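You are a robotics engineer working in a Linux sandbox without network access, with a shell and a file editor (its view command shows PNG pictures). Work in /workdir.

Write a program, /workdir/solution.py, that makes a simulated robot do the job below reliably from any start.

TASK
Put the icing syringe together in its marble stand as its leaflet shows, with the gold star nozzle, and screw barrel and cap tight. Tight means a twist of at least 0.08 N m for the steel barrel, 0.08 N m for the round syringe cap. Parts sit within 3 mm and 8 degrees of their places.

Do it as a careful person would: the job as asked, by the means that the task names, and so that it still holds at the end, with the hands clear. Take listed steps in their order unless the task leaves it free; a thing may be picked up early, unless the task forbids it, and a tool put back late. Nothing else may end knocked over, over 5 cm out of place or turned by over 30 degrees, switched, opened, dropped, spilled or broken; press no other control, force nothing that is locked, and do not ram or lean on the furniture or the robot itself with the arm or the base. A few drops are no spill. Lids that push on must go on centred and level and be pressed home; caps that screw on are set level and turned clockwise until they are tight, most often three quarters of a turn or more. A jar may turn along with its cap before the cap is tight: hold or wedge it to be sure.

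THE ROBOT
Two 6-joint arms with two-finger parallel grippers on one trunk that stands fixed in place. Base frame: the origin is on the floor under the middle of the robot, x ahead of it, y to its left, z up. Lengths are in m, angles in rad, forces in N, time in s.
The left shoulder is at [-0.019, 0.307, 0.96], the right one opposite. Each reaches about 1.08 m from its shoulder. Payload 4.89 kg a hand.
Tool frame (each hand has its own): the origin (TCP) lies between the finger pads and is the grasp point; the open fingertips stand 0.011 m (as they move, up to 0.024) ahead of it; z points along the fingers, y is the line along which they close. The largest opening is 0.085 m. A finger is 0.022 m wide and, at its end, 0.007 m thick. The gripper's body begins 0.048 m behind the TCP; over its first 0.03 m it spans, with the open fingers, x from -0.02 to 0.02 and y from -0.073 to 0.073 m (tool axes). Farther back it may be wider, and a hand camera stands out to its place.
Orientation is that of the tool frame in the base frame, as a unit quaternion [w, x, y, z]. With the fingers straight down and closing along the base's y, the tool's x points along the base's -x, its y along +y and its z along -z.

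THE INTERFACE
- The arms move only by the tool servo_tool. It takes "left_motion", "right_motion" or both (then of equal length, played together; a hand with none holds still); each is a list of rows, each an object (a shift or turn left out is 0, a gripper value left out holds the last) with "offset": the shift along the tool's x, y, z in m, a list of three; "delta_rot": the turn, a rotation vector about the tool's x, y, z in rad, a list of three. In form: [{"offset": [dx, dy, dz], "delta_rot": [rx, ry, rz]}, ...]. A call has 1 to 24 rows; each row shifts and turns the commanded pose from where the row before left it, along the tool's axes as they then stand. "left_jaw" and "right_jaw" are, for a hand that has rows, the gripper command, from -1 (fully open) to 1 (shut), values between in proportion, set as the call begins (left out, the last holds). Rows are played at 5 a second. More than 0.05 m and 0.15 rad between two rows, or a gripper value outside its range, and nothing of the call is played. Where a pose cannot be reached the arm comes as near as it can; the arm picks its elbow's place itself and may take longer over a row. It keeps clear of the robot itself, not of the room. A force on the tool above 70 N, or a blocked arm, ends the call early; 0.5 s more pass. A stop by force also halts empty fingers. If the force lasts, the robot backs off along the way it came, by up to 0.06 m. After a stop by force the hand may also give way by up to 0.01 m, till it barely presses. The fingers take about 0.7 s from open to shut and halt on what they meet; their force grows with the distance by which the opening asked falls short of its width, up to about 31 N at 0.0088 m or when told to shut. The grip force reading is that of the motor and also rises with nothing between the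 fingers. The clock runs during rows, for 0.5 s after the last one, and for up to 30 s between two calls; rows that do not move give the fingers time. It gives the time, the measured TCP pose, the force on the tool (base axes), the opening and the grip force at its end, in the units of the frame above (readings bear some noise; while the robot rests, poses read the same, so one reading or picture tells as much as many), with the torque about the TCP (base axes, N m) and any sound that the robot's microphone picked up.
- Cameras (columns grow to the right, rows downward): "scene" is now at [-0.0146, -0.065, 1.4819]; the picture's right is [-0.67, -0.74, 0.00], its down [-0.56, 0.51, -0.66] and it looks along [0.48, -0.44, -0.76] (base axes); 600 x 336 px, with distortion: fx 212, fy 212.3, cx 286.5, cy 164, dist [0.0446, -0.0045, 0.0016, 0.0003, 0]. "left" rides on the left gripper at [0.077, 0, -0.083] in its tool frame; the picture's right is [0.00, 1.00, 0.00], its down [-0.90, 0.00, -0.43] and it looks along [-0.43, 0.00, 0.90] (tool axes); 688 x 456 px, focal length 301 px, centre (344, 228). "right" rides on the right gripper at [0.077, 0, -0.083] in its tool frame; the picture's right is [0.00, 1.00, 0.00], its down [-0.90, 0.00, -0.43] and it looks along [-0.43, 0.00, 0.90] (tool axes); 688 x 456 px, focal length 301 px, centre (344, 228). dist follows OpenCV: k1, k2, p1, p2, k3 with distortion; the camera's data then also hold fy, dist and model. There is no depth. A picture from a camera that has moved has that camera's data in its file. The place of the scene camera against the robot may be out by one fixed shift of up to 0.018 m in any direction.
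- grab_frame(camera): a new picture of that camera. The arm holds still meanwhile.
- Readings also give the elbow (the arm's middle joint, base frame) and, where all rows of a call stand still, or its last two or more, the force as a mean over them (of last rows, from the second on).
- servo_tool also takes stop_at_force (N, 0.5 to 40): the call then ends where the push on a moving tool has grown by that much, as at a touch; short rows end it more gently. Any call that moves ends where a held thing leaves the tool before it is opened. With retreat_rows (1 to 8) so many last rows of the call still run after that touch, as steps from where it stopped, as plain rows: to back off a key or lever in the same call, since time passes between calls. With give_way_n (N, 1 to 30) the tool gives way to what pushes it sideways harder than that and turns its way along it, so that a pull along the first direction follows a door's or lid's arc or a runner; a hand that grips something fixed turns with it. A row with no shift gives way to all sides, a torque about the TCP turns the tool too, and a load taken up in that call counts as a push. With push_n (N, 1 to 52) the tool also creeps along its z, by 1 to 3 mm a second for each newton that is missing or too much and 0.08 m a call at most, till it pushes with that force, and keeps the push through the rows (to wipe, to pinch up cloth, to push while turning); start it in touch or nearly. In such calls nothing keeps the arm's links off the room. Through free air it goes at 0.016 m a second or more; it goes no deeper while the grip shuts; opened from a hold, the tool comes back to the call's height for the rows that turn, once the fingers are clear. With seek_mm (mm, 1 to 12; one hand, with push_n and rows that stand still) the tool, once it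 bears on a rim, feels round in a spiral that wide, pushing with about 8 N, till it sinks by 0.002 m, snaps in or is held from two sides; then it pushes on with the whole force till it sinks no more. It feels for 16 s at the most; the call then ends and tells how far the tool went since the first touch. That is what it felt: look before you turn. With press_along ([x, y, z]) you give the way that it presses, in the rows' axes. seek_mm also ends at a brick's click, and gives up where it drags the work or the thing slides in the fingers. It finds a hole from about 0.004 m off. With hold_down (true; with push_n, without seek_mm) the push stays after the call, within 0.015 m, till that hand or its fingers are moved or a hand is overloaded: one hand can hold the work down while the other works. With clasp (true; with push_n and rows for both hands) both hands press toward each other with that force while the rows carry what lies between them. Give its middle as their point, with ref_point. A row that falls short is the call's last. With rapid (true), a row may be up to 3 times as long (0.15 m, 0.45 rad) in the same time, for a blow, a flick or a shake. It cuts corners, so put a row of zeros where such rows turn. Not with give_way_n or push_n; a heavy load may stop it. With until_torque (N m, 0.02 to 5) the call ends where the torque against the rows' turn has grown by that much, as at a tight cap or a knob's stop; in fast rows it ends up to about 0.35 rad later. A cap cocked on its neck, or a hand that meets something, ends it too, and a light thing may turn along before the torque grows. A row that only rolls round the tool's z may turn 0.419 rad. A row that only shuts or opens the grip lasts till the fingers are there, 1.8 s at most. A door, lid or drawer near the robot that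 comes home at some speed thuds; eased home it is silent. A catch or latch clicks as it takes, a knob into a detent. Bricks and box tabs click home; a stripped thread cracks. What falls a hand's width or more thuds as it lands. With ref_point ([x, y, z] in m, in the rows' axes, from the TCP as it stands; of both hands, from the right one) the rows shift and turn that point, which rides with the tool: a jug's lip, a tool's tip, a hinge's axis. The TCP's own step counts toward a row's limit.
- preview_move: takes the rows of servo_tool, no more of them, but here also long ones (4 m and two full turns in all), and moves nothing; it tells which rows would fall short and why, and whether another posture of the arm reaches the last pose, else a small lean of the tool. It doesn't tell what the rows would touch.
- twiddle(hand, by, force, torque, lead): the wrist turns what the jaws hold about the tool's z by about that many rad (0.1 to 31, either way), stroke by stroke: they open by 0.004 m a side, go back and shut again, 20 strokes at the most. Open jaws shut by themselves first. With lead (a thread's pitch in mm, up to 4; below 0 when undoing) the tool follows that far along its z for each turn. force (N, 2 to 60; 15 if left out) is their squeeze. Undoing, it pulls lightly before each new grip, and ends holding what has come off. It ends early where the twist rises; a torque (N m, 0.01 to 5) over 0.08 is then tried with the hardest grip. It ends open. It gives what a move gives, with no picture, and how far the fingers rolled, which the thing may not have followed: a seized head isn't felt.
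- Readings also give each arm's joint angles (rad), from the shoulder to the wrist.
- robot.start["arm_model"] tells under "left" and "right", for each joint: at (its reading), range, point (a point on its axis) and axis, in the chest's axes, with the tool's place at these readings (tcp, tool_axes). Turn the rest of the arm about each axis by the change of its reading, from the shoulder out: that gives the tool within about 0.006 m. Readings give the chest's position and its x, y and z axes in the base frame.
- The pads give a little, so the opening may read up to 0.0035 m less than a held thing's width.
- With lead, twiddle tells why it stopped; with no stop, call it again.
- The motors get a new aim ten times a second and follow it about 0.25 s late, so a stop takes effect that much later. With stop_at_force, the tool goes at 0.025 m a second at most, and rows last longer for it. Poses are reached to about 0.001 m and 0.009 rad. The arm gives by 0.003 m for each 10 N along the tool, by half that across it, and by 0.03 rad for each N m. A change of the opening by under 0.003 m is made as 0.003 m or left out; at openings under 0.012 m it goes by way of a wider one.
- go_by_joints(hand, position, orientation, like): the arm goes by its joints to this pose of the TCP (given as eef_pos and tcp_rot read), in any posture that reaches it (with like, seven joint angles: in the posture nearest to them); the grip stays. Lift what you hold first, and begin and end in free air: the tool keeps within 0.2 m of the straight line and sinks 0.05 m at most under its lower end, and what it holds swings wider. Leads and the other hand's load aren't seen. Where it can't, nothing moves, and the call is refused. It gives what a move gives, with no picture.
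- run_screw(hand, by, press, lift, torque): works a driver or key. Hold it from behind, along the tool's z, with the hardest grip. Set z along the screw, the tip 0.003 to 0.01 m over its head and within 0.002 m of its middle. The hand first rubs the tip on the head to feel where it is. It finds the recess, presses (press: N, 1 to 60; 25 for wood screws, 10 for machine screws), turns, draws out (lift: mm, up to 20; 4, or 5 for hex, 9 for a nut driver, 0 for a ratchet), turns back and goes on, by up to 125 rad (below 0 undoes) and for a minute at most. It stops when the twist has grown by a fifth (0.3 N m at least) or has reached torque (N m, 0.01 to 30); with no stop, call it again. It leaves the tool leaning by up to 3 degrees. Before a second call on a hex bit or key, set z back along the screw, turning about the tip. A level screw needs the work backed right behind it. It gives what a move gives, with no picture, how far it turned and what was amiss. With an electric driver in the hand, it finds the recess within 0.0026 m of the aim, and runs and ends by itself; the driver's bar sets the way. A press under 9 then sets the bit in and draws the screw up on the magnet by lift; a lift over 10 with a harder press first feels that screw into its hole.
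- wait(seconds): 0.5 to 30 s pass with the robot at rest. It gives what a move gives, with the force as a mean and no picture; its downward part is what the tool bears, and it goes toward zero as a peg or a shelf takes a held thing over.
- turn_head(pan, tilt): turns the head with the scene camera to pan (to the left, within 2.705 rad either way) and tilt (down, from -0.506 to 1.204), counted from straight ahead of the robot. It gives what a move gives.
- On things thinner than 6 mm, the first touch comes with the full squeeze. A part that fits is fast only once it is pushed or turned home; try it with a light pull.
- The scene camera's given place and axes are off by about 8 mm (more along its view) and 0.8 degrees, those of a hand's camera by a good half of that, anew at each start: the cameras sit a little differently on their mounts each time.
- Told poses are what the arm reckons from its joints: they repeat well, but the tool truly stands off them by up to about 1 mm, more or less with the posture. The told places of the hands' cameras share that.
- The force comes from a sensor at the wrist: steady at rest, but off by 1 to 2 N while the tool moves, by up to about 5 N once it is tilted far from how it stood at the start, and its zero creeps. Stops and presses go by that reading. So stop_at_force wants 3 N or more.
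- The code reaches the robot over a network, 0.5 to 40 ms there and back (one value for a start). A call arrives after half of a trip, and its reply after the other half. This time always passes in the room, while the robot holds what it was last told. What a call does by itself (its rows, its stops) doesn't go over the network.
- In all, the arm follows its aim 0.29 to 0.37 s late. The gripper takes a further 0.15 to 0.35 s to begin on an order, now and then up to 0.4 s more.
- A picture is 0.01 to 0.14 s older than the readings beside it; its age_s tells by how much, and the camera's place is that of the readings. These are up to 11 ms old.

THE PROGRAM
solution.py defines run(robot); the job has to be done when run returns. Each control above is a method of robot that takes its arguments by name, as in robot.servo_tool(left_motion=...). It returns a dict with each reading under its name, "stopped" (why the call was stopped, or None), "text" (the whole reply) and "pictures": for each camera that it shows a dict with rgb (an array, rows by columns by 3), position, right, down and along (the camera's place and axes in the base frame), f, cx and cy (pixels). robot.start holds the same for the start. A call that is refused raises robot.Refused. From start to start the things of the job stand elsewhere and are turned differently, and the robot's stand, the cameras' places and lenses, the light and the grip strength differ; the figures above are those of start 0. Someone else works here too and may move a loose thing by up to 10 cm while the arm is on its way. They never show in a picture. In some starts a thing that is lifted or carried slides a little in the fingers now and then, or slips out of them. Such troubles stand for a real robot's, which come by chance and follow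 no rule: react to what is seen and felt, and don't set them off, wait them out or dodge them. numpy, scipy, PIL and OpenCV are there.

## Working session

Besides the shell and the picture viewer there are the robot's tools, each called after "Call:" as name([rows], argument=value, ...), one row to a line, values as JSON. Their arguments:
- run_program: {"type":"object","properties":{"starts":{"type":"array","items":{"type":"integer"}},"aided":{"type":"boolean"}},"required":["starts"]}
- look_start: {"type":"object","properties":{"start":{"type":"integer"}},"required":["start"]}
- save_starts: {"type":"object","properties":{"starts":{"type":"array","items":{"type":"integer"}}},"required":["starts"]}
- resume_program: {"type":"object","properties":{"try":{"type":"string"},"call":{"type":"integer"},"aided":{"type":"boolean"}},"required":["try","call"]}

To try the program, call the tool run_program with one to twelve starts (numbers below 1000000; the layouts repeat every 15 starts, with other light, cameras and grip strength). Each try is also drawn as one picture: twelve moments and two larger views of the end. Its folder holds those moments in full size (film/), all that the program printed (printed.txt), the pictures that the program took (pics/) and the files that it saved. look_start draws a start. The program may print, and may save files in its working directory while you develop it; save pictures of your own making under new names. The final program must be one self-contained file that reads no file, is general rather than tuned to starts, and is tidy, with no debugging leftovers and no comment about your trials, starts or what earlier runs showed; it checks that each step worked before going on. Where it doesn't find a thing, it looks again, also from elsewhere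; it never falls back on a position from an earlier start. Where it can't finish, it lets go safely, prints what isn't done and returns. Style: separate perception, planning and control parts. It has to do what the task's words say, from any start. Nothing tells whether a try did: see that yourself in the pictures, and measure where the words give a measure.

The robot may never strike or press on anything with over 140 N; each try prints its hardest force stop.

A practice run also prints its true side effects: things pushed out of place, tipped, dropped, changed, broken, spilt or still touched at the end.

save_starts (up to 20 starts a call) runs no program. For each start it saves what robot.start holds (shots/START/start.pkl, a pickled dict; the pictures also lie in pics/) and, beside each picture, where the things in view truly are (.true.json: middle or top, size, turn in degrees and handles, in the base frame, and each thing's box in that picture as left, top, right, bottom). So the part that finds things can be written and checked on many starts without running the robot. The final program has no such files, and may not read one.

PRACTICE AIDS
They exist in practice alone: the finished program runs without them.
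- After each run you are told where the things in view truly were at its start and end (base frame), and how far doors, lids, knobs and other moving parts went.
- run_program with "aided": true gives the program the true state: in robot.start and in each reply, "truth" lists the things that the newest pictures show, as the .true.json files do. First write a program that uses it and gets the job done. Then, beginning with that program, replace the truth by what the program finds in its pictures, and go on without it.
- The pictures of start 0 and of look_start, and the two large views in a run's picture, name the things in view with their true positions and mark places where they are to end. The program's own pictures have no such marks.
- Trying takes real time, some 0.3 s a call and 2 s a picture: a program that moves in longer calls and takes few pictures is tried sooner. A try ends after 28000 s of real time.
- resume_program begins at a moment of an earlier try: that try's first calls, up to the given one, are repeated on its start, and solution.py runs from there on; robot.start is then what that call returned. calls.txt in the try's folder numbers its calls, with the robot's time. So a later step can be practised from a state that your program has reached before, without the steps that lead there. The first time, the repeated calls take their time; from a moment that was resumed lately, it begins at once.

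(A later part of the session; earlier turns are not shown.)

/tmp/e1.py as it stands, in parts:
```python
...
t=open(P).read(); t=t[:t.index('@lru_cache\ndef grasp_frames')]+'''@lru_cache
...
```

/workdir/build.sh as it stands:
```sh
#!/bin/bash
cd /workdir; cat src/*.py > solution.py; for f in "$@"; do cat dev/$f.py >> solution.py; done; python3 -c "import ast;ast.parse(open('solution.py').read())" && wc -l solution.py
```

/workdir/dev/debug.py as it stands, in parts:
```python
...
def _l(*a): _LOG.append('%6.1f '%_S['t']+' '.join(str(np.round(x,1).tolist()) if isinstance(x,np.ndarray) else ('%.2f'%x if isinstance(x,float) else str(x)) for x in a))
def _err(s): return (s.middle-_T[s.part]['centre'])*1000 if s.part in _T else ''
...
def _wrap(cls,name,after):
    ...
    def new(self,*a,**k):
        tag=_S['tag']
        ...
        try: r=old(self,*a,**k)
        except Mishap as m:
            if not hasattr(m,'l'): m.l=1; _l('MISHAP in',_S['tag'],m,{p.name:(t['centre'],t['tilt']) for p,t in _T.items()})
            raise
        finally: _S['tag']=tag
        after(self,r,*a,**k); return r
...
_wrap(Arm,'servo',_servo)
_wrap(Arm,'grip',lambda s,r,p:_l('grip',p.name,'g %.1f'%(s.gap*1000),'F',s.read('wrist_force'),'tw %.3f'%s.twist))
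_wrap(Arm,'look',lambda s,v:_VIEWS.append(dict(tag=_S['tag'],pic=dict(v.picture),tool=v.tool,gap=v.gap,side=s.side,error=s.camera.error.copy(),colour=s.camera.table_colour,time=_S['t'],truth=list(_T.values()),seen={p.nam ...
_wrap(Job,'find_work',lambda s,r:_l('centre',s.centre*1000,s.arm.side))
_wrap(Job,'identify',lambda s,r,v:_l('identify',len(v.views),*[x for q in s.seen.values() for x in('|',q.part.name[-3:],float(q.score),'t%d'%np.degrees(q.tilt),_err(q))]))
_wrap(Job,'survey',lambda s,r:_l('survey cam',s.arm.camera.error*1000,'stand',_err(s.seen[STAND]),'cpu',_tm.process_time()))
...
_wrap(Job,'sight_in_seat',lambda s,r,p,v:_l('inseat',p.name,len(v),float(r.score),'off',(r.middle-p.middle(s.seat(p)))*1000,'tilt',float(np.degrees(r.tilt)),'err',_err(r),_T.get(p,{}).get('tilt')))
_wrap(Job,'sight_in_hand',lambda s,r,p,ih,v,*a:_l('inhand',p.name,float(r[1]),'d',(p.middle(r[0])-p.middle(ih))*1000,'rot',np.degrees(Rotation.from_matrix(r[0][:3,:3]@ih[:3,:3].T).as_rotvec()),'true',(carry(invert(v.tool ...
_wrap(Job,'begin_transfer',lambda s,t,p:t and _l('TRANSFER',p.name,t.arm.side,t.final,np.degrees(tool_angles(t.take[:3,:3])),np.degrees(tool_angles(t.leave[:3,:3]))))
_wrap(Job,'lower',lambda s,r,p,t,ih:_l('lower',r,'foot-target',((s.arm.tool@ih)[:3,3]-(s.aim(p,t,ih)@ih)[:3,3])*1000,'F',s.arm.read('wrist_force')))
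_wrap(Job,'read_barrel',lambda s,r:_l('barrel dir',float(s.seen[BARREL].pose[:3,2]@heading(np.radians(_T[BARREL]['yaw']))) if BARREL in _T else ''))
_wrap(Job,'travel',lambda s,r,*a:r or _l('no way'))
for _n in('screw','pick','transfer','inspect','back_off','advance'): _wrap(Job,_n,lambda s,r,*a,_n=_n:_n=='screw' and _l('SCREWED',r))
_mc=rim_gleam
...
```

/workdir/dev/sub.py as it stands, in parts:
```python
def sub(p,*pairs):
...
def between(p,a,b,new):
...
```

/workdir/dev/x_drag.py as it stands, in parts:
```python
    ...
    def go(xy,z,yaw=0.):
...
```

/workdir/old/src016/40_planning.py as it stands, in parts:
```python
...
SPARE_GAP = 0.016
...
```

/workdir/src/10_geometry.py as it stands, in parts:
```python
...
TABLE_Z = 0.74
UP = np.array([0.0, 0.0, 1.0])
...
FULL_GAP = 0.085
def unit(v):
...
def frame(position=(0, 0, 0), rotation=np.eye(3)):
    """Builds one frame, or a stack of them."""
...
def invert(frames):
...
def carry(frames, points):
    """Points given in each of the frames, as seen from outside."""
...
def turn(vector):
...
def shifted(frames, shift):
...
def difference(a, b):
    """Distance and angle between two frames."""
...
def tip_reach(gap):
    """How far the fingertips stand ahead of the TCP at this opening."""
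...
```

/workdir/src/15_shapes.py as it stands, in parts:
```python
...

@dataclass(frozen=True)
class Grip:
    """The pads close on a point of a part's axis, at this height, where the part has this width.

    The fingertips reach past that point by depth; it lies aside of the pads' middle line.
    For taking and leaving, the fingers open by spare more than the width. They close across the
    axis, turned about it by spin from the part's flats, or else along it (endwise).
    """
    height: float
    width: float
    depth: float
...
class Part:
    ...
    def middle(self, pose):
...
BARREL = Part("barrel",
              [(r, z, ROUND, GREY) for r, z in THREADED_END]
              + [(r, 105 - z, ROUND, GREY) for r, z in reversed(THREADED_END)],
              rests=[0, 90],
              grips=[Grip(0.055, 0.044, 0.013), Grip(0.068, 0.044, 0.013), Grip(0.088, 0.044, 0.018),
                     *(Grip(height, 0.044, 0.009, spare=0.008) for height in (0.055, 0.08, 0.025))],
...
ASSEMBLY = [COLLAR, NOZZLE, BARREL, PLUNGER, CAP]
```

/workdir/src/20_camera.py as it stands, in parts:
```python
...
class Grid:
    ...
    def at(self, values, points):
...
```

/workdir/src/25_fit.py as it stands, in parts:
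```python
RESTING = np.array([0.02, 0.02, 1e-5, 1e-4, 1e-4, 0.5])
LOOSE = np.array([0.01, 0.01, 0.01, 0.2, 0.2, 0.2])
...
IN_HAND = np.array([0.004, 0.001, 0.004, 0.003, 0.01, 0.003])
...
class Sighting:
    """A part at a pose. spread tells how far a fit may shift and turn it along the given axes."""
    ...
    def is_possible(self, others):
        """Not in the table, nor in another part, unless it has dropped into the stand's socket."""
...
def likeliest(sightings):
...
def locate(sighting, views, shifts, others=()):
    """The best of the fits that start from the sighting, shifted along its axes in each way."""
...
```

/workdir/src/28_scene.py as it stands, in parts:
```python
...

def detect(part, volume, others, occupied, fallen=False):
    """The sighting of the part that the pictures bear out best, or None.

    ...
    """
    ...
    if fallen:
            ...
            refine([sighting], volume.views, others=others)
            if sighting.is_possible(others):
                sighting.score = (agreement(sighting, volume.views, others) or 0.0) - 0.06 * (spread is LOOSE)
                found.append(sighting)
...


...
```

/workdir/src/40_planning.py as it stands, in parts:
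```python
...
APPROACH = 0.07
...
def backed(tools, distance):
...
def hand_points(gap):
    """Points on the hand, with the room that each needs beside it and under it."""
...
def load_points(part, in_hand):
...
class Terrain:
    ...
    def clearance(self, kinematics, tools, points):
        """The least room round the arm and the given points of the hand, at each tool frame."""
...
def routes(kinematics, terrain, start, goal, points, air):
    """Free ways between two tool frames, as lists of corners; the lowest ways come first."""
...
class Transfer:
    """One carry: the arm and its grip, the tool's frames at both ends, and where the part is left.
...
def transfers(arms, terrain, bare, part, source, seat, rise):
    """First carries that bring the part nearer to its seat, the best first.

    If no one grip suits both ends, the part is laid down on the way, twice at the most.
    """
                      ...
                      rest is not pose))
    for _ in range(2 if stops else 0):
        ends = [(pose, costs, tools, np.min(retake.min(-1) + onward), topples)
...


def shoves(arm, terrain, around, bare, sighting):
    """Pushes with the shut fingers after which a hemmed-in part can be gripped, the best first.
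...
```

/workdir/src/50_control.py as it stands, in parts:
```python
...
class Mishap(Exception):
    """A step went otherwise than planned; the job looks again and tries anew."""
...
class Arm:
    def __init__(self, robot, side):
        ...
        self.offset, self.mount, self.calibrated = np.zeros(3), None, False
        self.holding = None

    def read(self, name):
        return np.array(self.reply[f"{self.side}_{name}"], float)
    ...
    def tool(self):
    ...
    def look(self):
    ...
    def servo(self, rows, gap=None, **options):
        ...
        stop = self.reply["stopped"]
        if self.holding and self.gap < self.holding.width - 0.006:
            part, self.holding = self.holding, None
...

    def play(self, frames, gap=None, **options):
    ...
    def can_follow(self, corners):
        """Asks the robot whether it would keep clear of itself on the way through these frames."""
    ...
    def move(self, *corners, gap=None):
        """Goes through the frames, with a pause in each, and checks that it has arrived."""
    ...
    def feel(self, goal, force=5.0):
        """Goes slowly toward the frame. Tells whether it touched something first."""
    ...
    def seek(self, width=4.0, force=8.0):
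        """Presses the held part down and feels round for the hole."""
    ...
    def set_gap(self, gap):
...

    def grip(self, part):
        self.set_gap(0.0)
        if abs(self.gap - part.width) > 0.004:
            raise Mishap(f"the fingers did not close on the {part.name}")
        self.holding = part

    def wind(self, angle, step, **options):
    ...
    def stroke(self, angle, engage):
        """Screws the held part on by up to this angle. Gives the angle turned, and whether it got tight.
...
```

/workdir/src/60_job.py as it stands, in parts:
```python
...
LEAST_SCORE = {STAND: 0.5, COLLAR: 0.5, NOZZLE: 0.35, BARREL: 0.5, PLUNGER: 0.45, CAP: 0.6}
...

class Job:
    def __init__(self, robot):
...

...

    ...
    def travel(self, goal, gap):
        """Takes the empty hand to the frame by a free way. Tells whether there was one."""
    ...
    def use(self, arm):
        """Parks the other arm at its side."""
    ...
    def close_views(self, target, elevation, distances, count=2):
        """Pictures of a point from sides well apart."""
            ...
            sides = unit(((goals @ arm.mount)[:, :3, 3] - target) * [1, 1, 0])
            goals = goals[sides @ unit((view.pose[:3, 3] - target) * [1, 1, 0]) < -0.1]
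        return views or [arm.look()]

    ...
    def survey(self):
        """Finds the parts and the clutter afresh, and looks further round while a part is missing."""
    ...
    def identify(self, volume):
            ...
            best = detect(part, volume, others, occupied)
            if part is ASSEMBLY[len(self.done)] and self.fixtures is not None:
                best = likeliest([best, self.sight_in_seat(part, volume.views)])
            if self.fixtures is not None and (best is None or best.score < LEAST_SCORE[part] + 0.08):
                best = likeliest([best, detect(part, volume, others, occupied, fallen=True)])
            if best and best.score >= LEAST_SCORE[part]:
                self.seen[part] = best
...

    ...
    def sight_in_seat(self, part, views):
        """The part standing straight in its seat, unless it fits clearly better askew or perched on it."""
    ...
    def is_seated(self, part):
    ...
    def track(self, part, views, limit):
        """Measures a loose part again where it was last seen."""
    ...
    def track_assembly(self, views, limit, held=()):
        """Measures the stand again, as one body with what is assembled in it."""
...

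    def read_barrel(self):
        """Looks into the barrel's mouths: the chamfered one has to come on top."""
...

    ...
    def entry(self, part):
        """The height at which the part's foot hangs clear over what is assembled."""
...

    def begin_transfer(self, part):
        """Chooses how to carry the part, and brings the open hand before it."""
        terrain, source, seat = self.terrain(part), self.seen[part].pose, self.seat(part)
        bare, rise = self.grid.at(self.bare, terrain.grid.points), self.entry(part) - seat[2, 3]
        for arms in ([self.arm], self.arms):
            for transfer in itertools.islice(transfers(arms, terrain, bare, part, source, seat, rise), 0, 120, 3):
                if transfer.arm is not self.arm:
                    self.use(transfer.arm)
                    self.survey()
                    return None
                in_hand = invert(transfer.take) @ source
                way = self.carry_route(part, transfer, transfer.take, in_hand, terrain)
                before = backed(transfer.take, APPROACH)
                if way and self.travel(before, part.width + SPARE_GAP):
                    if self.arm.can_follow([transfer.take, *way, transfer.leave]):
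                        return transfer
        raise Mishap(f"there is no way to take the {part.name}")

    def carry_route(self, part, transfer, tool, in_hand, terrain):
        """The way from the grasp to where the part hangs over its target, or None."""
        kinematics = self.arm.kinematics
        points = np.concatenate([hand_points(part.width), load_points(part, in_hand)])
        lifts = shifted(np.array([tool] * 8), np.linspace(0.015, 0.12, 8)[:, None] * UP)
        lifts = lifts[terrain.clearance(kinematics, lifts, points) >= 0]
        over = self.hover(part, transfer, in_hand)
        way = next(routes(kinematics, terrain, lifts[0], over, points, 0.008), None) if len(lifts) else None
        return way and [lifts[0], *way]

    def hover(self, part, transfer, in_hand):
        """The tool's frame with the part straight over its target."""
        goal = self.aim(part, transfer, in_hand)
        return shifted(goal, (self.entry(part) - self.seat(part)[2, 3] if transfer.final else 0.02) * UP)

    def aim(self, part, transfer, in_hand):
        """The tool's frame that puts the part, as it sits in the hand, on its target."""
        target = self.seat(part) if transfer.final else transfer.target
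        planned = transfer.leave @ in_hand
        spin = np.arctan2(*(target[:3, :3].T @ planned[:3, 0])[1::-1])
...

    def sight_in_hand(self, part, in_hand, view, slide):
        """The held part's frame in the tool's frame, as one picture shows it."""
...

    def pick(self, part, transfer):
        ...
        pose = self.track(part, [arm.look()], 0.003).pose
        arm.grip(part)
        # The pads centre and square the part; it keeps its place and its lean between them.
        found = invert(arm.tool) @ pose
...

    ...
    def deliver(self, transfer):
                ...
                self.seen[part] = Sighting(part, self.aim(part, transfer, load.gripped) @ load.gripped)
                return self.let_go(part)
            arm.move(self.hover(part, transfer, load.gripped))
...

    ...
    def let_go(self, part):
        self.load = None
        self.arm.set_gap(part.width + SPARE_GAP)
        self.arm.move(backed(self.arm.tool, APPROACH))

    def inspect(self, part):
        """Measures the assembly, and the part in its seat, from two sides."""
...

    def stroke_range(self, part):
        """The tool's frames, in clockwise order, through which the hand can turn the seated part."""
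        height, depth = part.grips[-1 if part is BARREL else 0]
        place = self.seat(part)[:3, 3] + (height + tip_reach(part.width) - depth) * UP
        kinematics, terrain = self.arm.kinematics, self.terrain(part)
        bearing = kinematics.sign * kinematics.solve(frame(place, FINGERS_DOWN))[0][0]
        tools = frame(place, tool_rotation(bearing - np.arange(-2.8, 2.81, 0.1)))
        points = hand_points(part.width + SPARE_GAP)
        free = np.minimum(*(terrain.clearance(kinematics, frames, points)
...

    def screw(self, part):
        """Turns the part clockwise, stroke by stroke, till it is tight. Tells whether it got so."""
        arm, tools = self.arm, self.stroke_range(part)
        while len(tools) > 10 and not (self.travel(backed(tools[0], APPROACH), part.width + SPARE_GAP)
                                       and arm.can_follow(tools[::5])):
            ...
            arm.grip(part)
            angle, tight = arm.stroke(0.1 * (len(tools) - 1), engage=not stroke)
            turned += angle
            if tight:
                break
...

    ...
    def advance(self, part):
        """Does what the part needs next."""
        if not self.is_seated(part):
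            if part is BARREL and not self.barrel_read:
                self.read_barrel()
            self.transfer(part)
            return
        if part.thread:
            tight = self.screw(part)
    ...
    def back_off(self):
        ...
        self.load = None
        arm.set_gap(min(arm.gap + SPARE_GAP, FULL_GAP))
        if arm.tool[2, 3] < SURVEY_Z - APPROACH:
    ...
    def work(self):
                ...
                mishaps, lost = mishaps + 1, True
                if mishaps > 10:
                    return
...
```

View /tmp/m.png

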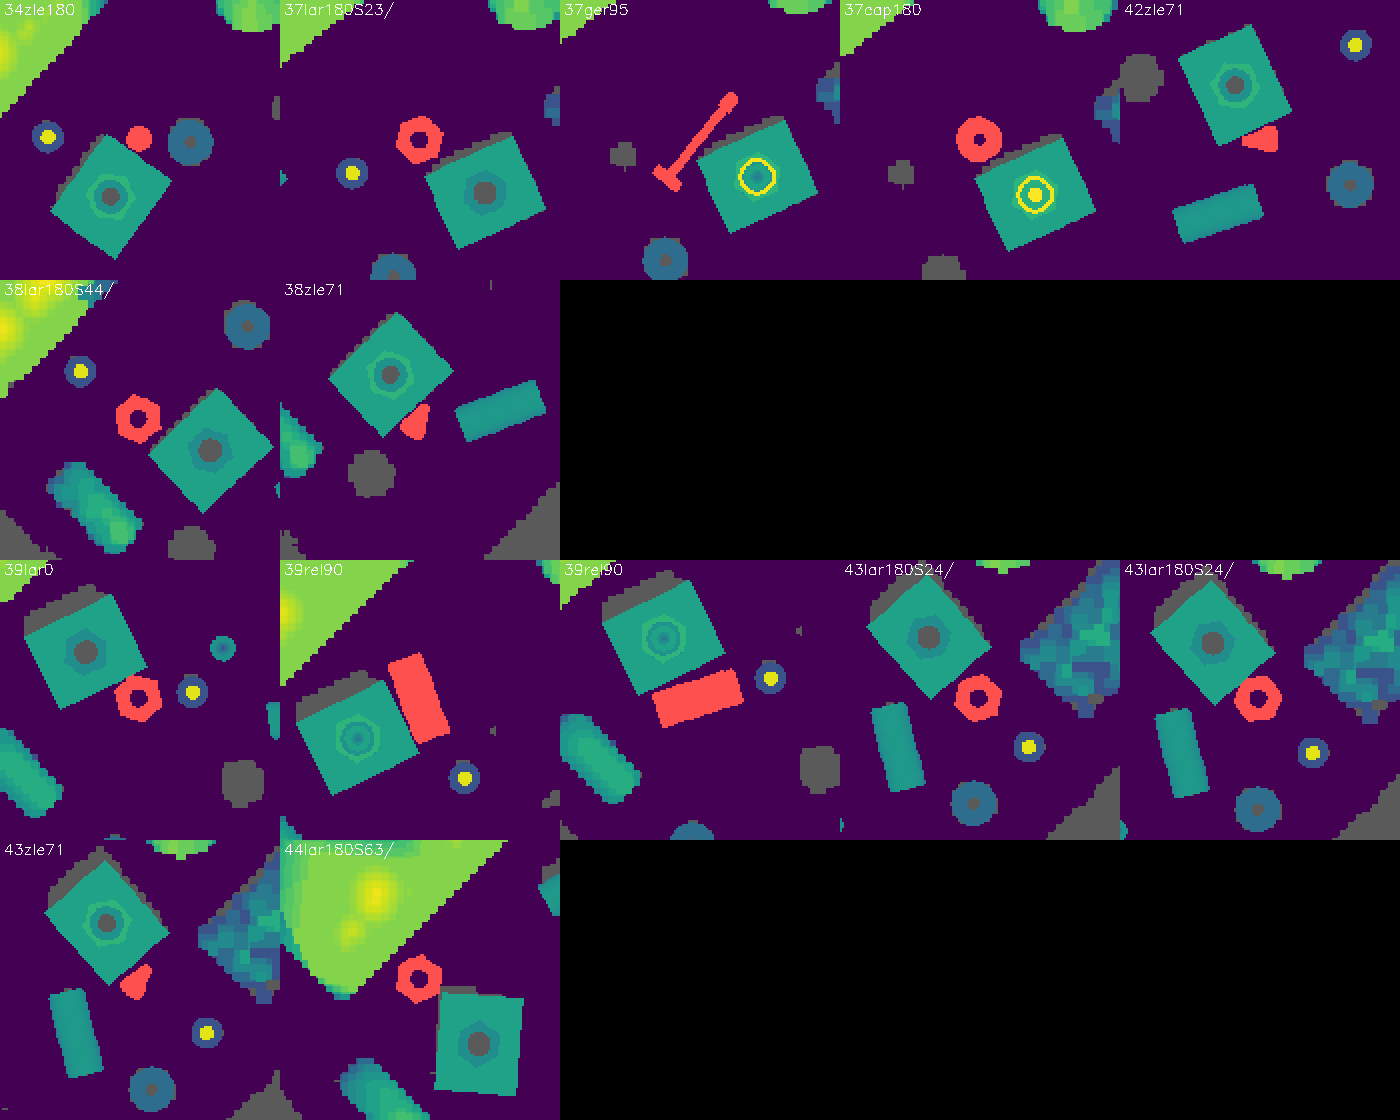

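```bash
cd /workdir && cat > /tmp/e2.py <<'E'
exec(open('/workdir/dev/sub.py').read())
S='src/15_shapes.py'; P='src/40_planning.py'; C='src/50_control.py'; J='src/60_job.py'; N='src/28_scene.py'
sub(P,("on the way, twice at the most.","on the way, up to three times."),("range(2 if stops else 0)","range(3 if stops else 0)"))
sub(C,("        self.holding = None\n\n    def read","        self.holding, self.held_width = None, 0.0\n\n    def read"),
("self.gap < self.holding.width - 0.006","self.gap < self.held_width - 0.006"),
("""    def grip(self, part):
        self.set_gap(0.0)
        if abs(self.gap - part.width) > 0.004:
            raise Mishap(f"the fingers did not close on the {part.name}")
        self.holding = part
""","""    def grip(self, part, width):
        self.set_gap(0.0)
        if abs(self.gap - width) > 0.004:
            raise Mishap(f"the fingers did not close on the {part.name}")
        self.holding, self.held_width = part, self.gap
"""))
between(J,'@dataclass\nclass Load','class Job','''@dataclass
class Load:
    """A held part: its frame in the hand, that frame as the camera shows it, and the way back."""
    part: Part
    in_hand: np.ndarray
    shown: Sighting
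    way_back: Transfer


''')
between(J,'    def begin_transfer','    def hover','''    def begin_transfer(self, part):
        """Chooses how to carry the part, and brings the open hand before it. None if there is no way."""
        terrain, source, seat = self.terrain(part), self.seen[part].pose, self.seat(part)
        bare, rise = self.grid.at(self.bare, terrain.grid.points), self.entry(part) - seat[2, 3]
        for arms in ([self.arm], self.arms):
            for transfer in transfers(arms, terrain, bare, part, source, seat, rise):
                way = self.carry_route(part, transfer, transfer.take, invert(transfer.take) @ source, terrain)
                if way and (transfer.arm is not self.arm or (
                        self.travel(backed(transfer.take, APPROACH), transfer.grip.opening)
                        and self.arm.can_follow([transfer.take, *way, transfer.leave]))):
                    return transfer
        return None

    def shove(self, part):
        """Pushes a part that can't be gripped where it is out into the open."""
        arm, terrain = self.arm, self.terrain(part)
        bare = self.grid.at(self.bare, terrain.grid.points)
        for start, end in shoves(arm, terrain, self.terrain(), bare, self.seen[part])[:12]:
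            if self.travel(backed(start, APPROACH), 0.0) and arm.can_follow([start, end]):
                if arm.feel(start):
                    raise Mishap(f"the fingers touched something beside the {part.name}")
                arm.feel(end, 6.0)
                clear = shifted(arm.tool, 0.004 * unit(start[:3, 3] - end[:3, 3]))
                return arm.move(clear, backed(clear, APPROACH))
        raise Mishap(f"there is no way to take the {part.name}")

    def carry_route(self, part, transfer, tool, in_hand, terrain):
        """The way from the grasp to where the part hangs over its target, or None."""
        kinematics = transfer.arm.kinematics
        points = np.concatenate([hand_points(transfer.grip.width), load_points(part, in_hand)])
        lifts = shifted(np.array([tool] * 8), np.linspace(0.015, 0.12, 8)[:, None] * UP)
        lifts = lifts[terrain.clearance(kinematics, lifts, points) >= 0]
        over = self.hover(part, transfer, in_hand)
        way = next(routes(kinematics, terrain, lifts[0], over, points, 0.008), None) if len(lifts) else None
        return way and [lifts[0], *way]

''')
between(J,'    def sight_in_hand','    def inspect','''    def sight_in_hand(self, part, in_hand, slide, view):
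        """The held part in the tool's frame, as one picture shows it. It may have slid so far."""
        spread = IN_HAND * [1, 1, 1, *[1 if part.length > 0.1 else 0.01] * 3]
        shifts = [(x, 0, z) for x, z in itertools.product(np.arange(-slide, slide + 1e-4, 0.003), repeat=2)]
        sighting = locate(Sighting(part, view.tool @ in_hand, spread, view.tool[:3, :3]), [view], shifts)
        return replace(sighting, pose=invert(view.tool) @ sighting.pose)

    def follow_load(self, view):
        """Measures how the held part has slid between the pads. Gives how far."""
        load, before = self.load, self.load.shown
        load.shown = self.sight_in_hand(load.part, before.pose, 0.009, view)
        if load.shown.score < 0.8 * before.score:
            load.shown = self.sight_in_hand(load.part, before.pose, 0.027, view)
        load.in_hand = load.shown.pose @ invert(before.pose) @ load.in_hand
        return np.linalg.norm(load.shown.middle - before.middle)

    def pick(self, part, transfer):
        """Takes the part, and notes how it sits in the hand and how the camera shows that."""
        arm, planned = self.arm, invert(transfer.take) @ self.seen[part].pose
        goal = self.track(part, [arm.look()], 0.006).pose @ invert(planned)
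        if difference(backed(goal, APPROACH), arm.tool)[0] > 0.002:
            arm.move(backed(goal, APPROACH))
        if arm.feel(goal):
            raise Mishap(f"the fingers touched something beside the {part.name}")
        pose = self.track(part, [arm.look()], 0.003).pose
        arm.grip(part, transfer.grip.width)
        # The pads centre and square the part; it keeps its place and its lean between them.
        found, contact = invert(arm.tool) @ pose, transfer.grip.height * UP
        lean = Rotation.from_matrix(found[:3, :3] @ planned[:3, :3].T).as_rotvec() * [0, 1, 0]
        rotation = turn(lean) @ planned[:3, :3]
        in_hand = frame(carry(found, contact[None])[0] * [1, 0, 1] - rotation @ contact, rotation)
        shown = self.sight_in_hand(part, in_hand, 0.003, arm.look())
        in_hand[1, 3] += (shown.middle - part.middle(in_hand))[1]
        self.load = Load(part, in_hand, shown, Transfer(arm, transfer.grip, arm.tool, arm.tool, pose))

    def transfer(self, part):
        """Takes the part to its seat, or to a place from where it can be taken better."""
        transfer = self.begin_transfer(part)
        if transfer is None:
            self.shove(part)
        elif transfer.arm is not self.arm:
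            self.use(transfer.arm)
        else:
            self.pick(part, transfer)
            self.deliver(transfer)
            if transfer.final:
                self.inspect(part)
            if not transfer.topples:
                return
        self.survey()

    def deliver(self, transfer):
        """Carries the held part to the transfer's target, sets it down there and lets go."""
        arm, load, part = self.arm, self.load, self.load.part
        way = self.carry_route(part, transfer, arm.tool, load.in_hand, self.terrain(part))
        if not way:
            raise Mishap(f"there is no way to carry the {part.name}")
        arm.move(*way)
        for attempt in range(5):
            view = arm.look()
            slide = self.follow_load(view)
            if transfer.final:
                self.track_assembly([view], 0.005, [Sighting(part, view.tool @ load.in_hand)])
            arm.move(self.hover(part, transfer, load.in_hand))
            if self.lower(part, transfer, load.in_hand, may_seek=attempt > 0 and slide < 0.002):
                self.seen[part] = Sighting(part, self.aim(part, transfer, load.in_hand) @ load.in_hand)
                return self.let_go(transfer.grip)
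            arm.move(self.hover(part, transfer, load.in_hand))
        raise Mishap(f"the {part.name} does not go in")

    def lower(self, part, transfer, in_hand, may_seek):
        """Lowers the held part till it bears or may be left to slide in. Tells whether it got so far."""
        arm, goal = self.arm, self.aim(part, transfer, in_hand)
        if transfer.final and part.fall:  # The fingers stay just above the rim, so that they can open.
            goal[2, 3], beyond = max(goal[2, 3], transfer.leave[2, 3]), 0.0
        else:
            beyond = 0.003 + part.thread
        short = lambda: arm.tool[2, 3] - goal[2, 3]
        touched = arm.feel(shifted(goal, -beyond * UP), 4.0)
        if touched and transfer.final and may_seek and short() > 0.004:
            arm.seek()
            touched = arm.feel(shifted(arm.tool, -(short() + beyond) * UP), 4.0)
        arrived = short() <= (0.004 if transfer.final else 0.008)
        if touched and arrived and not beyond:
            arm.move(shifted(arm.tool, 0.002 * UP))
        return arrived

    def let_go(self, grip):
        self.load = None
        self.arm.set_gap(grip.opening)
        self.arm.move(backed(self.arm.tool, APPROACH))

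''')
sub(J,("""        height, depth = part.grips[-1 if part is BARREL else 0]
        place = self.seat(part)[:3, 3] + (height + tip_reach(part.width) - depth) * UP
""","""        grip = part.turning_grip
        place = self.seat(part)[:3, 3] + (grip.height + tip_reach(grip.width) - grip.depth) * UP
"""),("points = hand_points(part.width + SPARE_GAP)","points = hand_points(grip.opening)"),
("arm, tools = self.arm, self.stroke_range(part)","arm, grip, tools = self.arm, part.turning_grip, self.stroke_range(part)"),
("APPROACH), part.width + SPARE_GAP)","APPROACH), grip.opening)"),
("arm.set_gap(part.width + SPARE_GAP)","arm.set_gap(grip.opening)"),("arm.grip(part)\n","arm.grip(part, grip.width)\n"),
("""            angle, tight = arm.stroke(0.1 * (len(tools) - 1), engage=not stroke)
            turned += angle
""","""            angle, tight = arm.stroke(0.1 * (len(tools) - 1), engage=not stroke)
            turned += angle
"""),("self.let_go(part)","self.let_go(grip)"),
("min(arm.gap + SPARE_GAP, FULL_GAP)","min(arm.gap + 0.012, FULL_GAP)"),
("            if part is BARREL and not self.barrel_read:","            if part is BARREL and not self.barrel_read and np.sin(self.seen[part].tilt) > 0.7:"),
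("""            if part is ASSEMBLY[len(self.done)] and self.fixtures is not None:
                best = likeliest([best, self.sight_in_seat(part, volume.views)])
            if self.fixtures is not None and (best is None or best.score < LEAST_SCORE[part] + 0.08):
                best = likeliest([best, detect(part, volume, others, occupied, fallen=True)])
""","""            if part is ASSEMBLY[len(self.done)] and self.fixtures is not None:
                best = likeliest([best, self.sight_in_seat(part, volume.views),
                                  detect(part, volume, others, occupied, fallen=True)])
"""),
("""            self.transfer(part)
            return
""","""            self.transfer(part)
            return
"""),
("""        if not self.is_seated(part):
            if part is BARREL""","""        if self.seen[part].spread is LOOSE:
            self.look_closer(part)
        if not self.is_seated(part):
            if part is BARREL"""),
("    def read_barrel(self):",'''    def look_closer(self, part):
        """Measures a part that has come to lie askew or on something, from near by."""
        sighting, others = self.seen[part], self.others(part)
        views = self.close_views(sighting.middle, 1.0, [0.17, 0.2, 0.24, 0.3], 3)
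        sighting = locate(sighting, views, np.concatenate([np.zeros((1, 3)), 0.004 * np.eye(3), -0.004 * np.eye(3)]),
                          others)
        if sighting.score < LEAST_SCORE[part]:
            raise Mishap(f"the {part.name} is not where it seemed to be")
        self.seen[part] = replace(sighting, spread=RESTING)

    def read_barrel(self):'''),
("unit((view.pose[:3, 3] - target) * [1, 1, 0]) < -0.1]","unit((view.pose[:3, 3] - target) * [1, 1, 0]) < np.cos(3.4 / count)]"))
sub(N,("""            if sighting.is_possible(others):
""","""            if sighting.is_possible(others) and (not fallen or is_propped(sighting, volume.grid, occupied)):
"""),("def detect(part,",'''def is_propped(sighting, grid, occupied):
    """Whether the part touches anything but the table."""
    points = carry(sighting.pose, sighting.part.centres)
    heights = grid.at(ndimage.maximum_filter(occupied, 3), points)
    return np.any((heights > TABLE_Z + 0.003) & (points[:, 2] < heights + 0.004))


def detect(part,'''))
D='dev/debug.py'
sub(D,("lambda s,r,p:_l('grip'","lambda s,r,p,w:_l('grip'"),
("lambda s,r,p,ih,v,*a:_l('inhand',p.name,float(r[1]),'d',(p.middle(r[0])-p.middle(ih))*1000,'rot',np.degrees(Rotation.from_matrix(r[0][:3,:3]","lambda s,r,p,ih,sl,v:_l('inhand',p.name,float(r.score),'d',(r.middle-p.middle(ih))*1000,'rot',np.degrees(Rotation.from_matrix(r.pose[:3,:3]"),
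("t.arm.side,t.final,","t.arm.side,'g%d'%p.grips.index(t.grip),'final' if t.final else 'to t%d'%round(np.degrees(np.arccos(t.target[2,2]))),"),
("lambda s,r,p,t,ih:_l('lower'","lambda s,r,p,t,ih,**k:_l('lower'"),
("for _n in('screw',","_wrap(Job,'shove',lambda s,r,p:_l('SHOVED',p.name))\n_wrap(Job,'look_closer',lambda s,r,p:_l('closer',p.name,float(s.seen[p].score),'t%d'%np.degrees(s.seen[p].tilt),_err(s.seen[p]),_T[p]['tilt']))\nfor _n in('screw',"),
("{p.name:(t['centre'],t['tilt']) for p,t in _T.items()})","*[x for p in ASSEMBLY[len(_S['job'].done):][:1] if p in _T for x in('TRUE',_T[p]['centre'],_T[p]['tilt'])])"),
("'t%d'%np.degrees(q.tilt),_err(q))]))","'t%d'%np.degrees(q.tilt)+'L'*(q.spread is LOOSE),_err(q),'T%s'%_T.get(q.part,{}).get('tilt')) if q.score]))"))
E
python3 /tmp/e2.py && cat > dev/stress.py <<'E'

# ---- forced drops (development only) ----
_rng=None; _dropped=set(); _deliver=Job.deliver
def _dl(self,transfer):
    global _rng
    arm,part=self.arm,self.load.part
    if _rng is None: _rng=np.random.default_rng(int(abs(arm.robot.start['pictures']['right']['rgb'].sum()))%100000)
    if part not in _dropped and transfer.final:
        _dropped.add(part)
        way=self.carry_route(part,transfer,arm.tool,self.load.in_hand,self.terrain(part))
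        if way and _rng.random()<_PDROP:
            path=arm.kinematics.path([arm.tool,*way]); u=_rng.uniform(.25,1); k=max(int(u*(len(path)-1)),2)
            arm.play(path[1:k+1][::-1][::2][::-1]); arm.set_gap(min(arm.gap+.02,.085)); arm.robot.wait(seconds=1.)
            _l('FORCED DROP',part.name,'u %.2f'%u,arm.tool[:3,3]*1000)
            raise Mishap('forced drop of the '+part.name)
    return _deliver(self,transfer)
Job.deliver=_dl
_PDROP=.7
E
sed -i 's/if mishaps > 10:/if mishaps > 14:/' src/60_job.py; ./build.sh debug stress
```

```text
1882 solution.py
```

Call:
run_program(starts=[45,46,47,48,49,50], aided=true)

```text
start 45: the program ran to its end; ended at 1162 s after 612 calls; force stops 0; side effects: none; picture: runs/019_start45/film.png
truly, at the start (base frame, m): marble syringe stand middle [0.597, -0.551, 0.765], turned -5.0 degrees; six-sided collar middle [0.568, -0.368, 0.754], turned 111.0 degrees; star nozzle middle [0.455, -0.335, 0.759], turned 81.0 degrees; plunger middle [0.737, -0.519, 0.809], turned -121.0 degrees; steel barrel middle [0.509, -0.447, 0.762], turned -180.0 degrees; round syringe cap middle [0.699, -0.665, 0.749], turned -60.0 degrees; hulled strawberry middle [0.515, -0.771, 0.761], turned -90.0 degrees; hulled strawberry middle [0.575, -0.771, 0.761], turned 120.0 degrees; hulled strawberry middle [0.515, -0.825, 0.761], turned -20.0 degrees; nozzle block middle [0.705, -0.31, 0.758], turned -90.0 degrees; plain nozzle middle [0.735, -0.31, 0.767], turned -90.0 degrees; strawberry plate middle [0.545, -0.825, 0.744], turned -90.0 degrees; hulled strawberry middle [0.575, -0.825, 0.761], turned -170.0 degrees; hulled strawberry middle [0.515, -0.879, 0.761], turned 50.0 degrees; hulled strawberry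 middle [0.575, -0.879, 0.761], turned -100.0 degrees
truly, at the end (base frame, m): marble syringe stand middle [0.597, -0.551, 0.765], turned -5.0 degrees; six-sided collar middle [0.597, -0.551, 0.79], turned 175.0 degrees; star nozzle middle [0.597, -0.55, 0.771], turned 73.0 degrees; plunger middle [0.737, -0.519, 0.809], turned -121.0 degrees; steel barrel middle [0.578, -0.474, 0.762], turned -91.0 degrees; round syringe cap middle [0.699, -0.665, 0.749], turned -60.0 degrees; nozzle block middle [0.705, -0.31, 0.758], turned -90.0 degrees; plain nozzle middle [0.735, -0.31, 0.767], turned -90.0 degrees; hulled strawberry middle [0.515, -0.771, 0.761], turned -90.0 degrees; hulled strawberry middle [0.575, -0.771, 0.761], turned 120.0 degrees
Looking again: forced drop of the collar.
Looking again: there is no way to take the barrel.
Looking again: there is no way to take the barrel.
Looking again: there is no way to take the barrel.
Looking again: there is no way to take the barrel.
Looking again: there is no way to take the barrel.
Looking again: there is no way to take the barrel.
Looking again: there is no way to take the barrel.
Looking again: there is no way to take the barrel.
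Looking again: there is no way to take the barrel.
Looking again: there is no way to take the barrel.
Looking again: there is no way to take the barrel.
Looking again: there is no way to take the barrel.
Looking again: there is no way to take the barrel.
Looking again: there is no way to take the barrel.
Not done: barrel, plunger, cap.

start 46: the program ran to its end; ended at 779 s after 448 calls; force stops 0; side effects: none; picture: runs/019_start46/film.png
truly, at the start (base frame, m): marble syringe stand middle [0.865, -0.088, 0.765], turned -70.0 degrees; six-sided collar middle [0.709, -0.323, 0.754], turned 32.0 degrees; star nozzle middle [0.774, 0.085, 0.759], turned 133.0 degrees; plunger middle [0.796, -0.276, 0.809], turned -147.0 degrees; steel barrel middle [0.581, -0.091, 0.762], turned 179.0 degrees; round syringe cap middle [0.647, -0.173, 0.749], turned 137.0 degrees; hulled strawberry middle [0.839, -0.393, 0.761], turned -45.0 degrees; hulled strawberry middle [0.881, -0.35, 0.761], turned 165.0 degrees; plain nozzle middle [0.668, 0.089, 0.767], turned -45.0 degrees; hulled strawberry middle [0.877, -0.431, 0.761], turned 25.0 degrees; hulled strawberry middle [0.919, -0.389, 0.761], turned -125.0 degrees; strawberry plate middle [0.898, -0.41, 0.744], turned -45.0 degrees; nozzle block middle [0.647, 0.067, 0.758], turned -45.0 degrees; hulled strawberry middle [0.915, -0.469, 0.761], turned 95.0 degrees; hulled strawberry middle [0.958, -0.427, 0.761], turned -55.0 degrees; small red velvet cake middle [1.029, -0.293, 0.787], turned -45.0 degrees
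truly, at the end (base frame, m): marble syringe stand middle [0.865, -0.088, 0.765], turned -70.0 degrees; six-sided collar middle [0.865, -0.088, 0.79], turned 48.0 degrees; star nozzle middle [0.864, -0.088, 0.771], turned 82.0 degrees; plunger middle [0.865, -0.089, 0.86], turned 18.0 degrees; steel barrel middle [0.865, -0.088, 0.833], turned -44.0 degrees; round syringe cap middle [0.865, -0.088, 0.881], turned -52.0 degrees; icing syringe leaflet middle [0.978, 0.091, 0.873], turned -43.0 degrees; plain nozzle middle [0.668, 0.089, 0.767], turned -45.0 degrees; nozzle block middle [0.647, 0.067, 0.758], turned -45.0 degrees; hulled strawberry middle [0.881, -0.35, 0.761], turned 165.0 degrees; small red velvet cake middle [1.029, -0.293, 0.787], turned -45.0 degrees; hulled strawberry middle [0.839, -0.393, 0.761], turned -45.0 degrees; hulled strawberry middle [0.919, -0.389, 0.761], turned -125.0 degrees; strawberry plate middle [0.898, -0.41, 0.744], turned -45.0 degrees
Looking again: forced drop of the collar.
Looking again: forced drop of the barrel.
Looking again: the barrel is no longer where it was.
Looking again: forced drop of the plunger.
The syringe is assembled; barrel and cap are tight.

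start 47: the program ran to its end; ended at 969 s after 548 calls; force stops 0; side effects: none; picture: runs/019_start47/film.png
truly, at the start (base frame, m): marble syringe stand middle [0.676, 0.025, 0.765], turned 132.0 degrees; six-sided collar middle [0.535, 0.098, 0.754], turned 128.0 degrees; star nozzle middle [0.681, 0.261, 0.759], turned -81.0 degrees; plunger middle [0.866, 0.042, 0.809], turned -31.0 degrees; steel barrel middle [0.85, -0.077, 0.762], turned 37.0 degrees; round syringe cap middle [0.497, -0.016, 0.749], turned -143.0 degrees; plain nozzle middle [0.633, 0.195, 0.767], turned -45.0 degrees; nozzle block middle [0.612, 0.173, 0.758], turned -45.0 degrees; icing syringe leaflet middle [0.902, 0.25, 0.873], turned -48.0 degrees; hulled strawberry middle [0.803, -0.287, 0.761], turned -45.0 degrees; hulled strawberry middle [0.846, -0.244, 0.761], turned 165.0 degrees; hulled strawberry middle [0.842, -0.325, 0.761], turned 25.0 degrees
truly, at the end (base frame, m): marble syringe stand middle [0.676, 0.025, 0.765], turned 132.0 degrees; six-sided collar middle [0.676, 0.025, 0.79], turned 129.0 degrees; star nozzle middle [0.676, 0.025, 0.771], turned -105.0 degrees; plunger middle [0.675, 0.025, 0.86], turned 67.0 degrees; steel barrel middle [0.676, 0.025, 0.833], turned 53.0 degrees; round syringe cap middle [0.676, 0.025, 0.881], turned 2.0 degrees; plain nozzle middle [0.633, 0.195, 0.767], turned -45.0 degrees; nozzle block middle [0.612, 0.173, 0.758], turned -45.0 degrees; icing syringe leaflet middle [0.902, 0.25, 0.873], turned -48.0 degrees; hulled strawberry middle [0.846, -0.244, 0.761], turned 165.0 degrees; hulled strawberry middle [0.803, -0.287, 0.761], turned -45.0 degrees
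Looking again: the fingers touched something beside the collar.
Looking again: forced drop of the collar.
Looking again: forced drop of the barrel.
Looking again: forced drop of the plunger.
Looking again: forced drop of the cap.
The syringe is assembled; barrel and cap are tight.

start 48: the program ran to its end; ended at 693 s after 399 calls; force stops 0; side effects: syringe plunger on the floor; picture: runs/019_start48/film.png
truly, at the start (base frame, m): marble syringe stand middle [0.653, -0.517, 0.765], turned -94.0 degrees; six-sided collar middle [0.515, -0.518, 0.754], turned -11.0 degrees; star nozzle middle [0.515, -0.378, 0.759], turned 64.0 degrees; plunger middle [0.779, -0.626, 0.809], turned 44.0 degrees; steel barrel middle [0.78, -0.473, 0.762], turned -60.0 degrees; round syringe cap middle [0.505, -0.63, 0.749], turned 165.0 degrees; hulled strawberry middle [0.575, -0.821, 0.761], turned 120.0 degrees; hulled strawberry middle [0.515, -0.821, 0.761], turned -90.0 degrees; nozzle block middle [0.705, -0.36, 0.758], turned -90.0 degrees; plain nozzle middle [0.735, -0.36, 0.767], turned -90.0 degrees; hulled strawberry middle [0.575, -0.875, 0.761], turned -170.0 degrees; hulled strawberry middle [0.515, -0.875, 0.761], turned -20.0 degrees; strawberry plate middle [0.545, -0.875, 0.744], turned -90.0 degrees; small red velvet cake middle [0.72, -0.885, 0.787], turned -90.0 degrees; hulled strawberry middle [0.575, -0.929, 0.761], turned -100.0 degrees; hulled strawberry middle [0.515, -0.929, 0.761], turned 50.0 degrees
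truly, at the end (base frame, m): marble syringe stand middle [0.653, -0.517, 0.765], turned -94.0 degrees; six-sided collar middle [0.653, -0.517, 0.79], turned 23.0 degrees; star nozzle middle [0.653, -0.516, 0.771], turned -81.0 degrees; plunger middle [0.02, -0.395, 0.014], turned 111.0 degrees; steel barrel middle [0.653, -0.517, 0.833], turned -61.0 degrees; round syringe cap middle [0.498, -0.644, 0.749], turned 173.0 degrees; icing syringe leaflet middle [0.946, -0.535, 0.873], turned -90.0 degrees; plain nozzle middle [0.735, -0.36, 0.767], turned -90.0 degrees; nozzle block middle [0.705, -0.36, 0.758], turned -90.0 degrees; small red velvet cake middle [0.72, -0.885, 0.787], turned -90.0 degrees
Looking again: forced drop of the star nozzle.
Looking again: forced drop of the barrel.
Looking again: forced drop of the plunger.
Giving up: not found: plunger.
Not done: plunger, cap.

start 49: the program ran to its end; ended at 478 s after 306 calls; force stops 0; side effects: syringe barrel on the floor; picture: runs/019_start49/film.png
truly, at the start (base frame, m): marble syringe stand middle [0.81, -0.008, 0.765], turned -36.0 degrees; six-sided collar middle [0.617, 0.063, 0.754], turned -87.0 degrees; star nozzle middle [0.774, 0.154, 0.759], turned -35.0 degrees; plunger middle [0.884, 0.07, 0.809], turned -75.0 degrees; steel barrel middle [0.547, -0.027, 0.762], turned 106.0 degrees; round syringe cap middle [0.877, -0.108, 0.749], turned 112.0 degrees; plain nozzle middle [0.704, 0.194, 0.767], turned -45.0 degrees; nozzle block middle [0.682, 0.173, 0.758], turned -45.0 degrees; icing syringe leaflet middle [0.97, 0.205, 0.873], turned -43.0 degrees; hulled strawberry middle [0.874, -0.287, 0.761], turned -45.0 degrees
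truly, at the end (base frame, m): marble syringe stand middle [0.81, -0.008, 0.765], turned -36.0 degrees; six-sided collar middle [0.81, -0.008, 0.79], turned -96.0 degrees; star nozzle middle [0.809, -0.007, 0.771], turned -10.0 degrees; plunger middle [0.884, 0.07, 0.809], turned -75.0 degrees; steel barrel middle [0.929, -0.044, 0.022], turned 71.0 degrees; round syringe cap middle [0.877, -0.108, 0.749], turned 112.0 degrees; small red velvet cake middle [1.064, -0.187, 0.787], turned -45.0 degrees; hulled strawberry middle [0.916, -0.245, 0.761], turned 165.0 degrees; hulled strawberry middle [0.955, -0.283, 0.761], turned -125.0 degrees; hulled strawberry middle [0.874, -0.287, 0.761], turned -45.0 degrees; hulled strawberry middle [0.912, -0.325, 0.761], turned 25.0 degrees; hulled strawberry middle [0.993, -0.321, 0.761], turned -55.0 degrees; strawberry plate middle [0.933, -0.304, 0.744], turned -45.0 degrees; hulled strawberry middle [0.95, -0.363, 0.761], turned 95.0 degrees; icing syringe leaflet middle [0.97, 0.205, 0.873], turned -43.0 degrees; large red velvet cake middle [1.181, -0.403, 0.79], turned -45.0 degrees
Looking again: forced drop of the collar.
Looking again: forced drop of the barrel.
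Looking again: there is no way to take the barrel.
Giving up: not found: barrel.
Not done: barrel, plunger, cap.

start 50: the program ran to its end; ended at 702 s after 398 calls; force stops 0; side effects: none; picture: runs/019_start50/film.png
truly, at the start (base frame, m): marble syringe stand middle [0.567, -0.481, 0.765], turned 175.0 degrees; six-sided collar middle [0.429, -0.379, 0.754], turned 151.0 degrees; star nozzle middle [0.535, -0.374, 0.759], turned -85.0 degrees; plunger middle [0.72, -0.669, 0.809], turned 23.0 degrees; steel barrel middle [0.423, -0.559, 0.762], turned -61.0 degrees; round syringe cap middle [0.52, -0.635, 0.749], turned 180.0 degrees; hulled strawberry middle [0.465, -0.821, 0.761], turned -90.0 degrees; hulled strawberry middle [0.525, -0.821, 0.761], turned 120.0 degrees; hulled strawberry middle [0.465, -0.875, 0.761], turned -20.0 degrees; hulled strawberry middle [0.525, -0.875, 0.761], turned -170.0 degrees; strawberry plate middle [0.495, -0.875, 0.744], turned -90.0 degrees; hulled strawberry middle [0.465, -0.929, 0.761], turned 50.0 degrees; hulled strawberry middle [0.525, -0.929, 0.761], turned -100.0 degrees; small red velvet cake middle [0.67, -0.885, 0.787], turned -90.0 degrees; plain nozzle middle [0.685, -0.36, 0.767], turned -90.0 degrees; nozzle block middle [0.655, -0.36, 0.758], turned -90.0 degrees
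truly, at the end (base frame, m): marble syringe stand middle [0.567, -0.481, 0.765], turned 175.0 degrees; six-sided collar middle [0.567, -0.481, 0.79], turned 172.0 degrees; star nozzle middle [0.567, -0.481, 0.771], turned -11.0 degrees; plunger middle [0.567, -0.481, 0.86], turned 21.0 degrees; steel barrel middle [0.567, -0.481, 0.833], turned -51.0 degrees; round syringe cap middle [0.567, -0.481, 0.881], turned 4.0 degrees; plain nozzle middle [0.685, -0.36, 0.767], turned -90.0 degrees; nozzle block middle [0.655, -0.36, 0.758], turned -90.0 degrees; icing syringe leaflet middle [0.894, -0.563, 0.873], turned -91.0 degrees
Looking again: the fingers touched something beside the collar.
Looking again: forced drop of the collar.
Looking again: forced drop of the star nozzle.
The syringe is assembled; barrel and cap are tight.
```

```bash
cd /workdir; P='MISHAP|DROP|TRANSFER|identify [0-9]|SHOVED|closer|SCREWED|gleam|no way$'; for s in 45 49; do echo == $s; grep -E "$P" runs/019_start$s/log.txt | sed -E 's/ \| (and|ger|cap) [^|]*//g' | cut -c1-190 | sed -n '2,19p' | uniq -f1; done
```

```text
== 45
  63.0 TRANSFER collar right g0 final [50.5, -0.0, -0.0] [-5.4, 0.0, 0.0]
  74.6 FORCED DROP collar u 0.47 [576.0, -413.3, 839.8]
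  74.6 MISHAP in transfer collar forced drop of the collar TRUE [0.587, -0.415, 0.754] 0
 106.3 identify 8 | lar 0.85 t0 [2.1, 0.1, -0.0] T0 | zle 0.52 t0 [1.8, 0.2, 0.5] T0 | rel 0.74 t89 [2.2, -0.1, -0.1] T90| cap 0.93 t0 [2.8, -0.4, 0.5] T0
 126.7 TRANSFER collar right g0 final [-61.4, -0.0, 0.0] [-5.4, 0.0, 0.0]
 160.9 TRANSFER star nozzle right g0 final [1.0, -0.0, 0.0] [-4.3, 0.0, 0.0]
 199.1 gleam end 1 0.13
 208.0 gleam end 0 0.54
 208.0 MISHAP in shove barrel there is no way to take the barrel TRUE [0.578, -0.474, 0.762] 90
 214.1 no way
 242.2 identify 8 | rel 0.72 t89 [2.5, -0.6, -0.1] T90| cap 0.94 t0 [2.7, -0.4, 0.5] T0
 272.7 gleam end 1 0.12
 281.7 gleam end 0 0.51
 281.7 MISHAP in shove barrel there is no way to take the barrel TRUE [0.578, -0.474, 0.762] 90
== 49
  54.3 TRANSFER collar right g0 final [34.0, -0.0, 0.0] [24.1, 0.0, 0.0]
  66.9 FORCED DROP collar u 0.79 [756.6, 10.3, 839.2]
  66.9 MISHAP in transfer collar forced drop of the collar TRUE [0.756, 0.011, 0.804] 0
  97.7 identify 8 | lar 0.81 t0L [-0.7, -1.5, 0.6] T0 | zle 0.44 t0 [-0.3, -1.9, 0.5] T0 | rel 0.69 t89 [0.3, -1.9, -0.1] T90| cap 0.91 t0 [0.2, -1.5, 0.5] T0
 132.7 closer collar 0.81 t0 [-0.7, -1.2, 0.1] 0
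 135.4 TRANSFER collar right g0 final [26.6, -0.5, -0.2] [24.1, 0.0, 0.0]
 171.3 TRANSFER star nozzle right g0 final [-2.4, -0.0, 15.0] [-5.9, 0.0, 15.0]
 207.1 gleam end 1 0.01
 214.5 gleam end 0 0.61
 225.0 TRANSFER barrel right g0 final [106.6, 0.0, -30.0] [-20.9, 0.0, 60.0]
 238.6 FORCED DROP barrel u 0.35 [506.9, -95.3, 807.2]
 238.6 MISHAP in transfer barrel forced drop of the barrel TRUE [0.929, -0.044, 0.022] 90
 271.4 identify 8| cap 0.92 t0 [0.2, -1.5, 0.5] T0
 310.7 identify 15 | rel 0.63 t90 [354.0, -526.8, 739.9] T90| cap 0.89 t0 [0.4, -1.4, 0.5] T0
 310.7 MISHAP in shove barrel there is no way to take the barrel TRUE [0.929, -0.044, 0.022] 90
 356.8 identify 6| cap 0.94 t0 [-0.2, -1.5, 0.5] T0
 390.4 identify 12| cap 0.91 t0 [0.1, -1.6, 0.5] T0
 432.5 identify 14| cap 0.91 t0 [-0.4, -1.7, 0.5] T0
```

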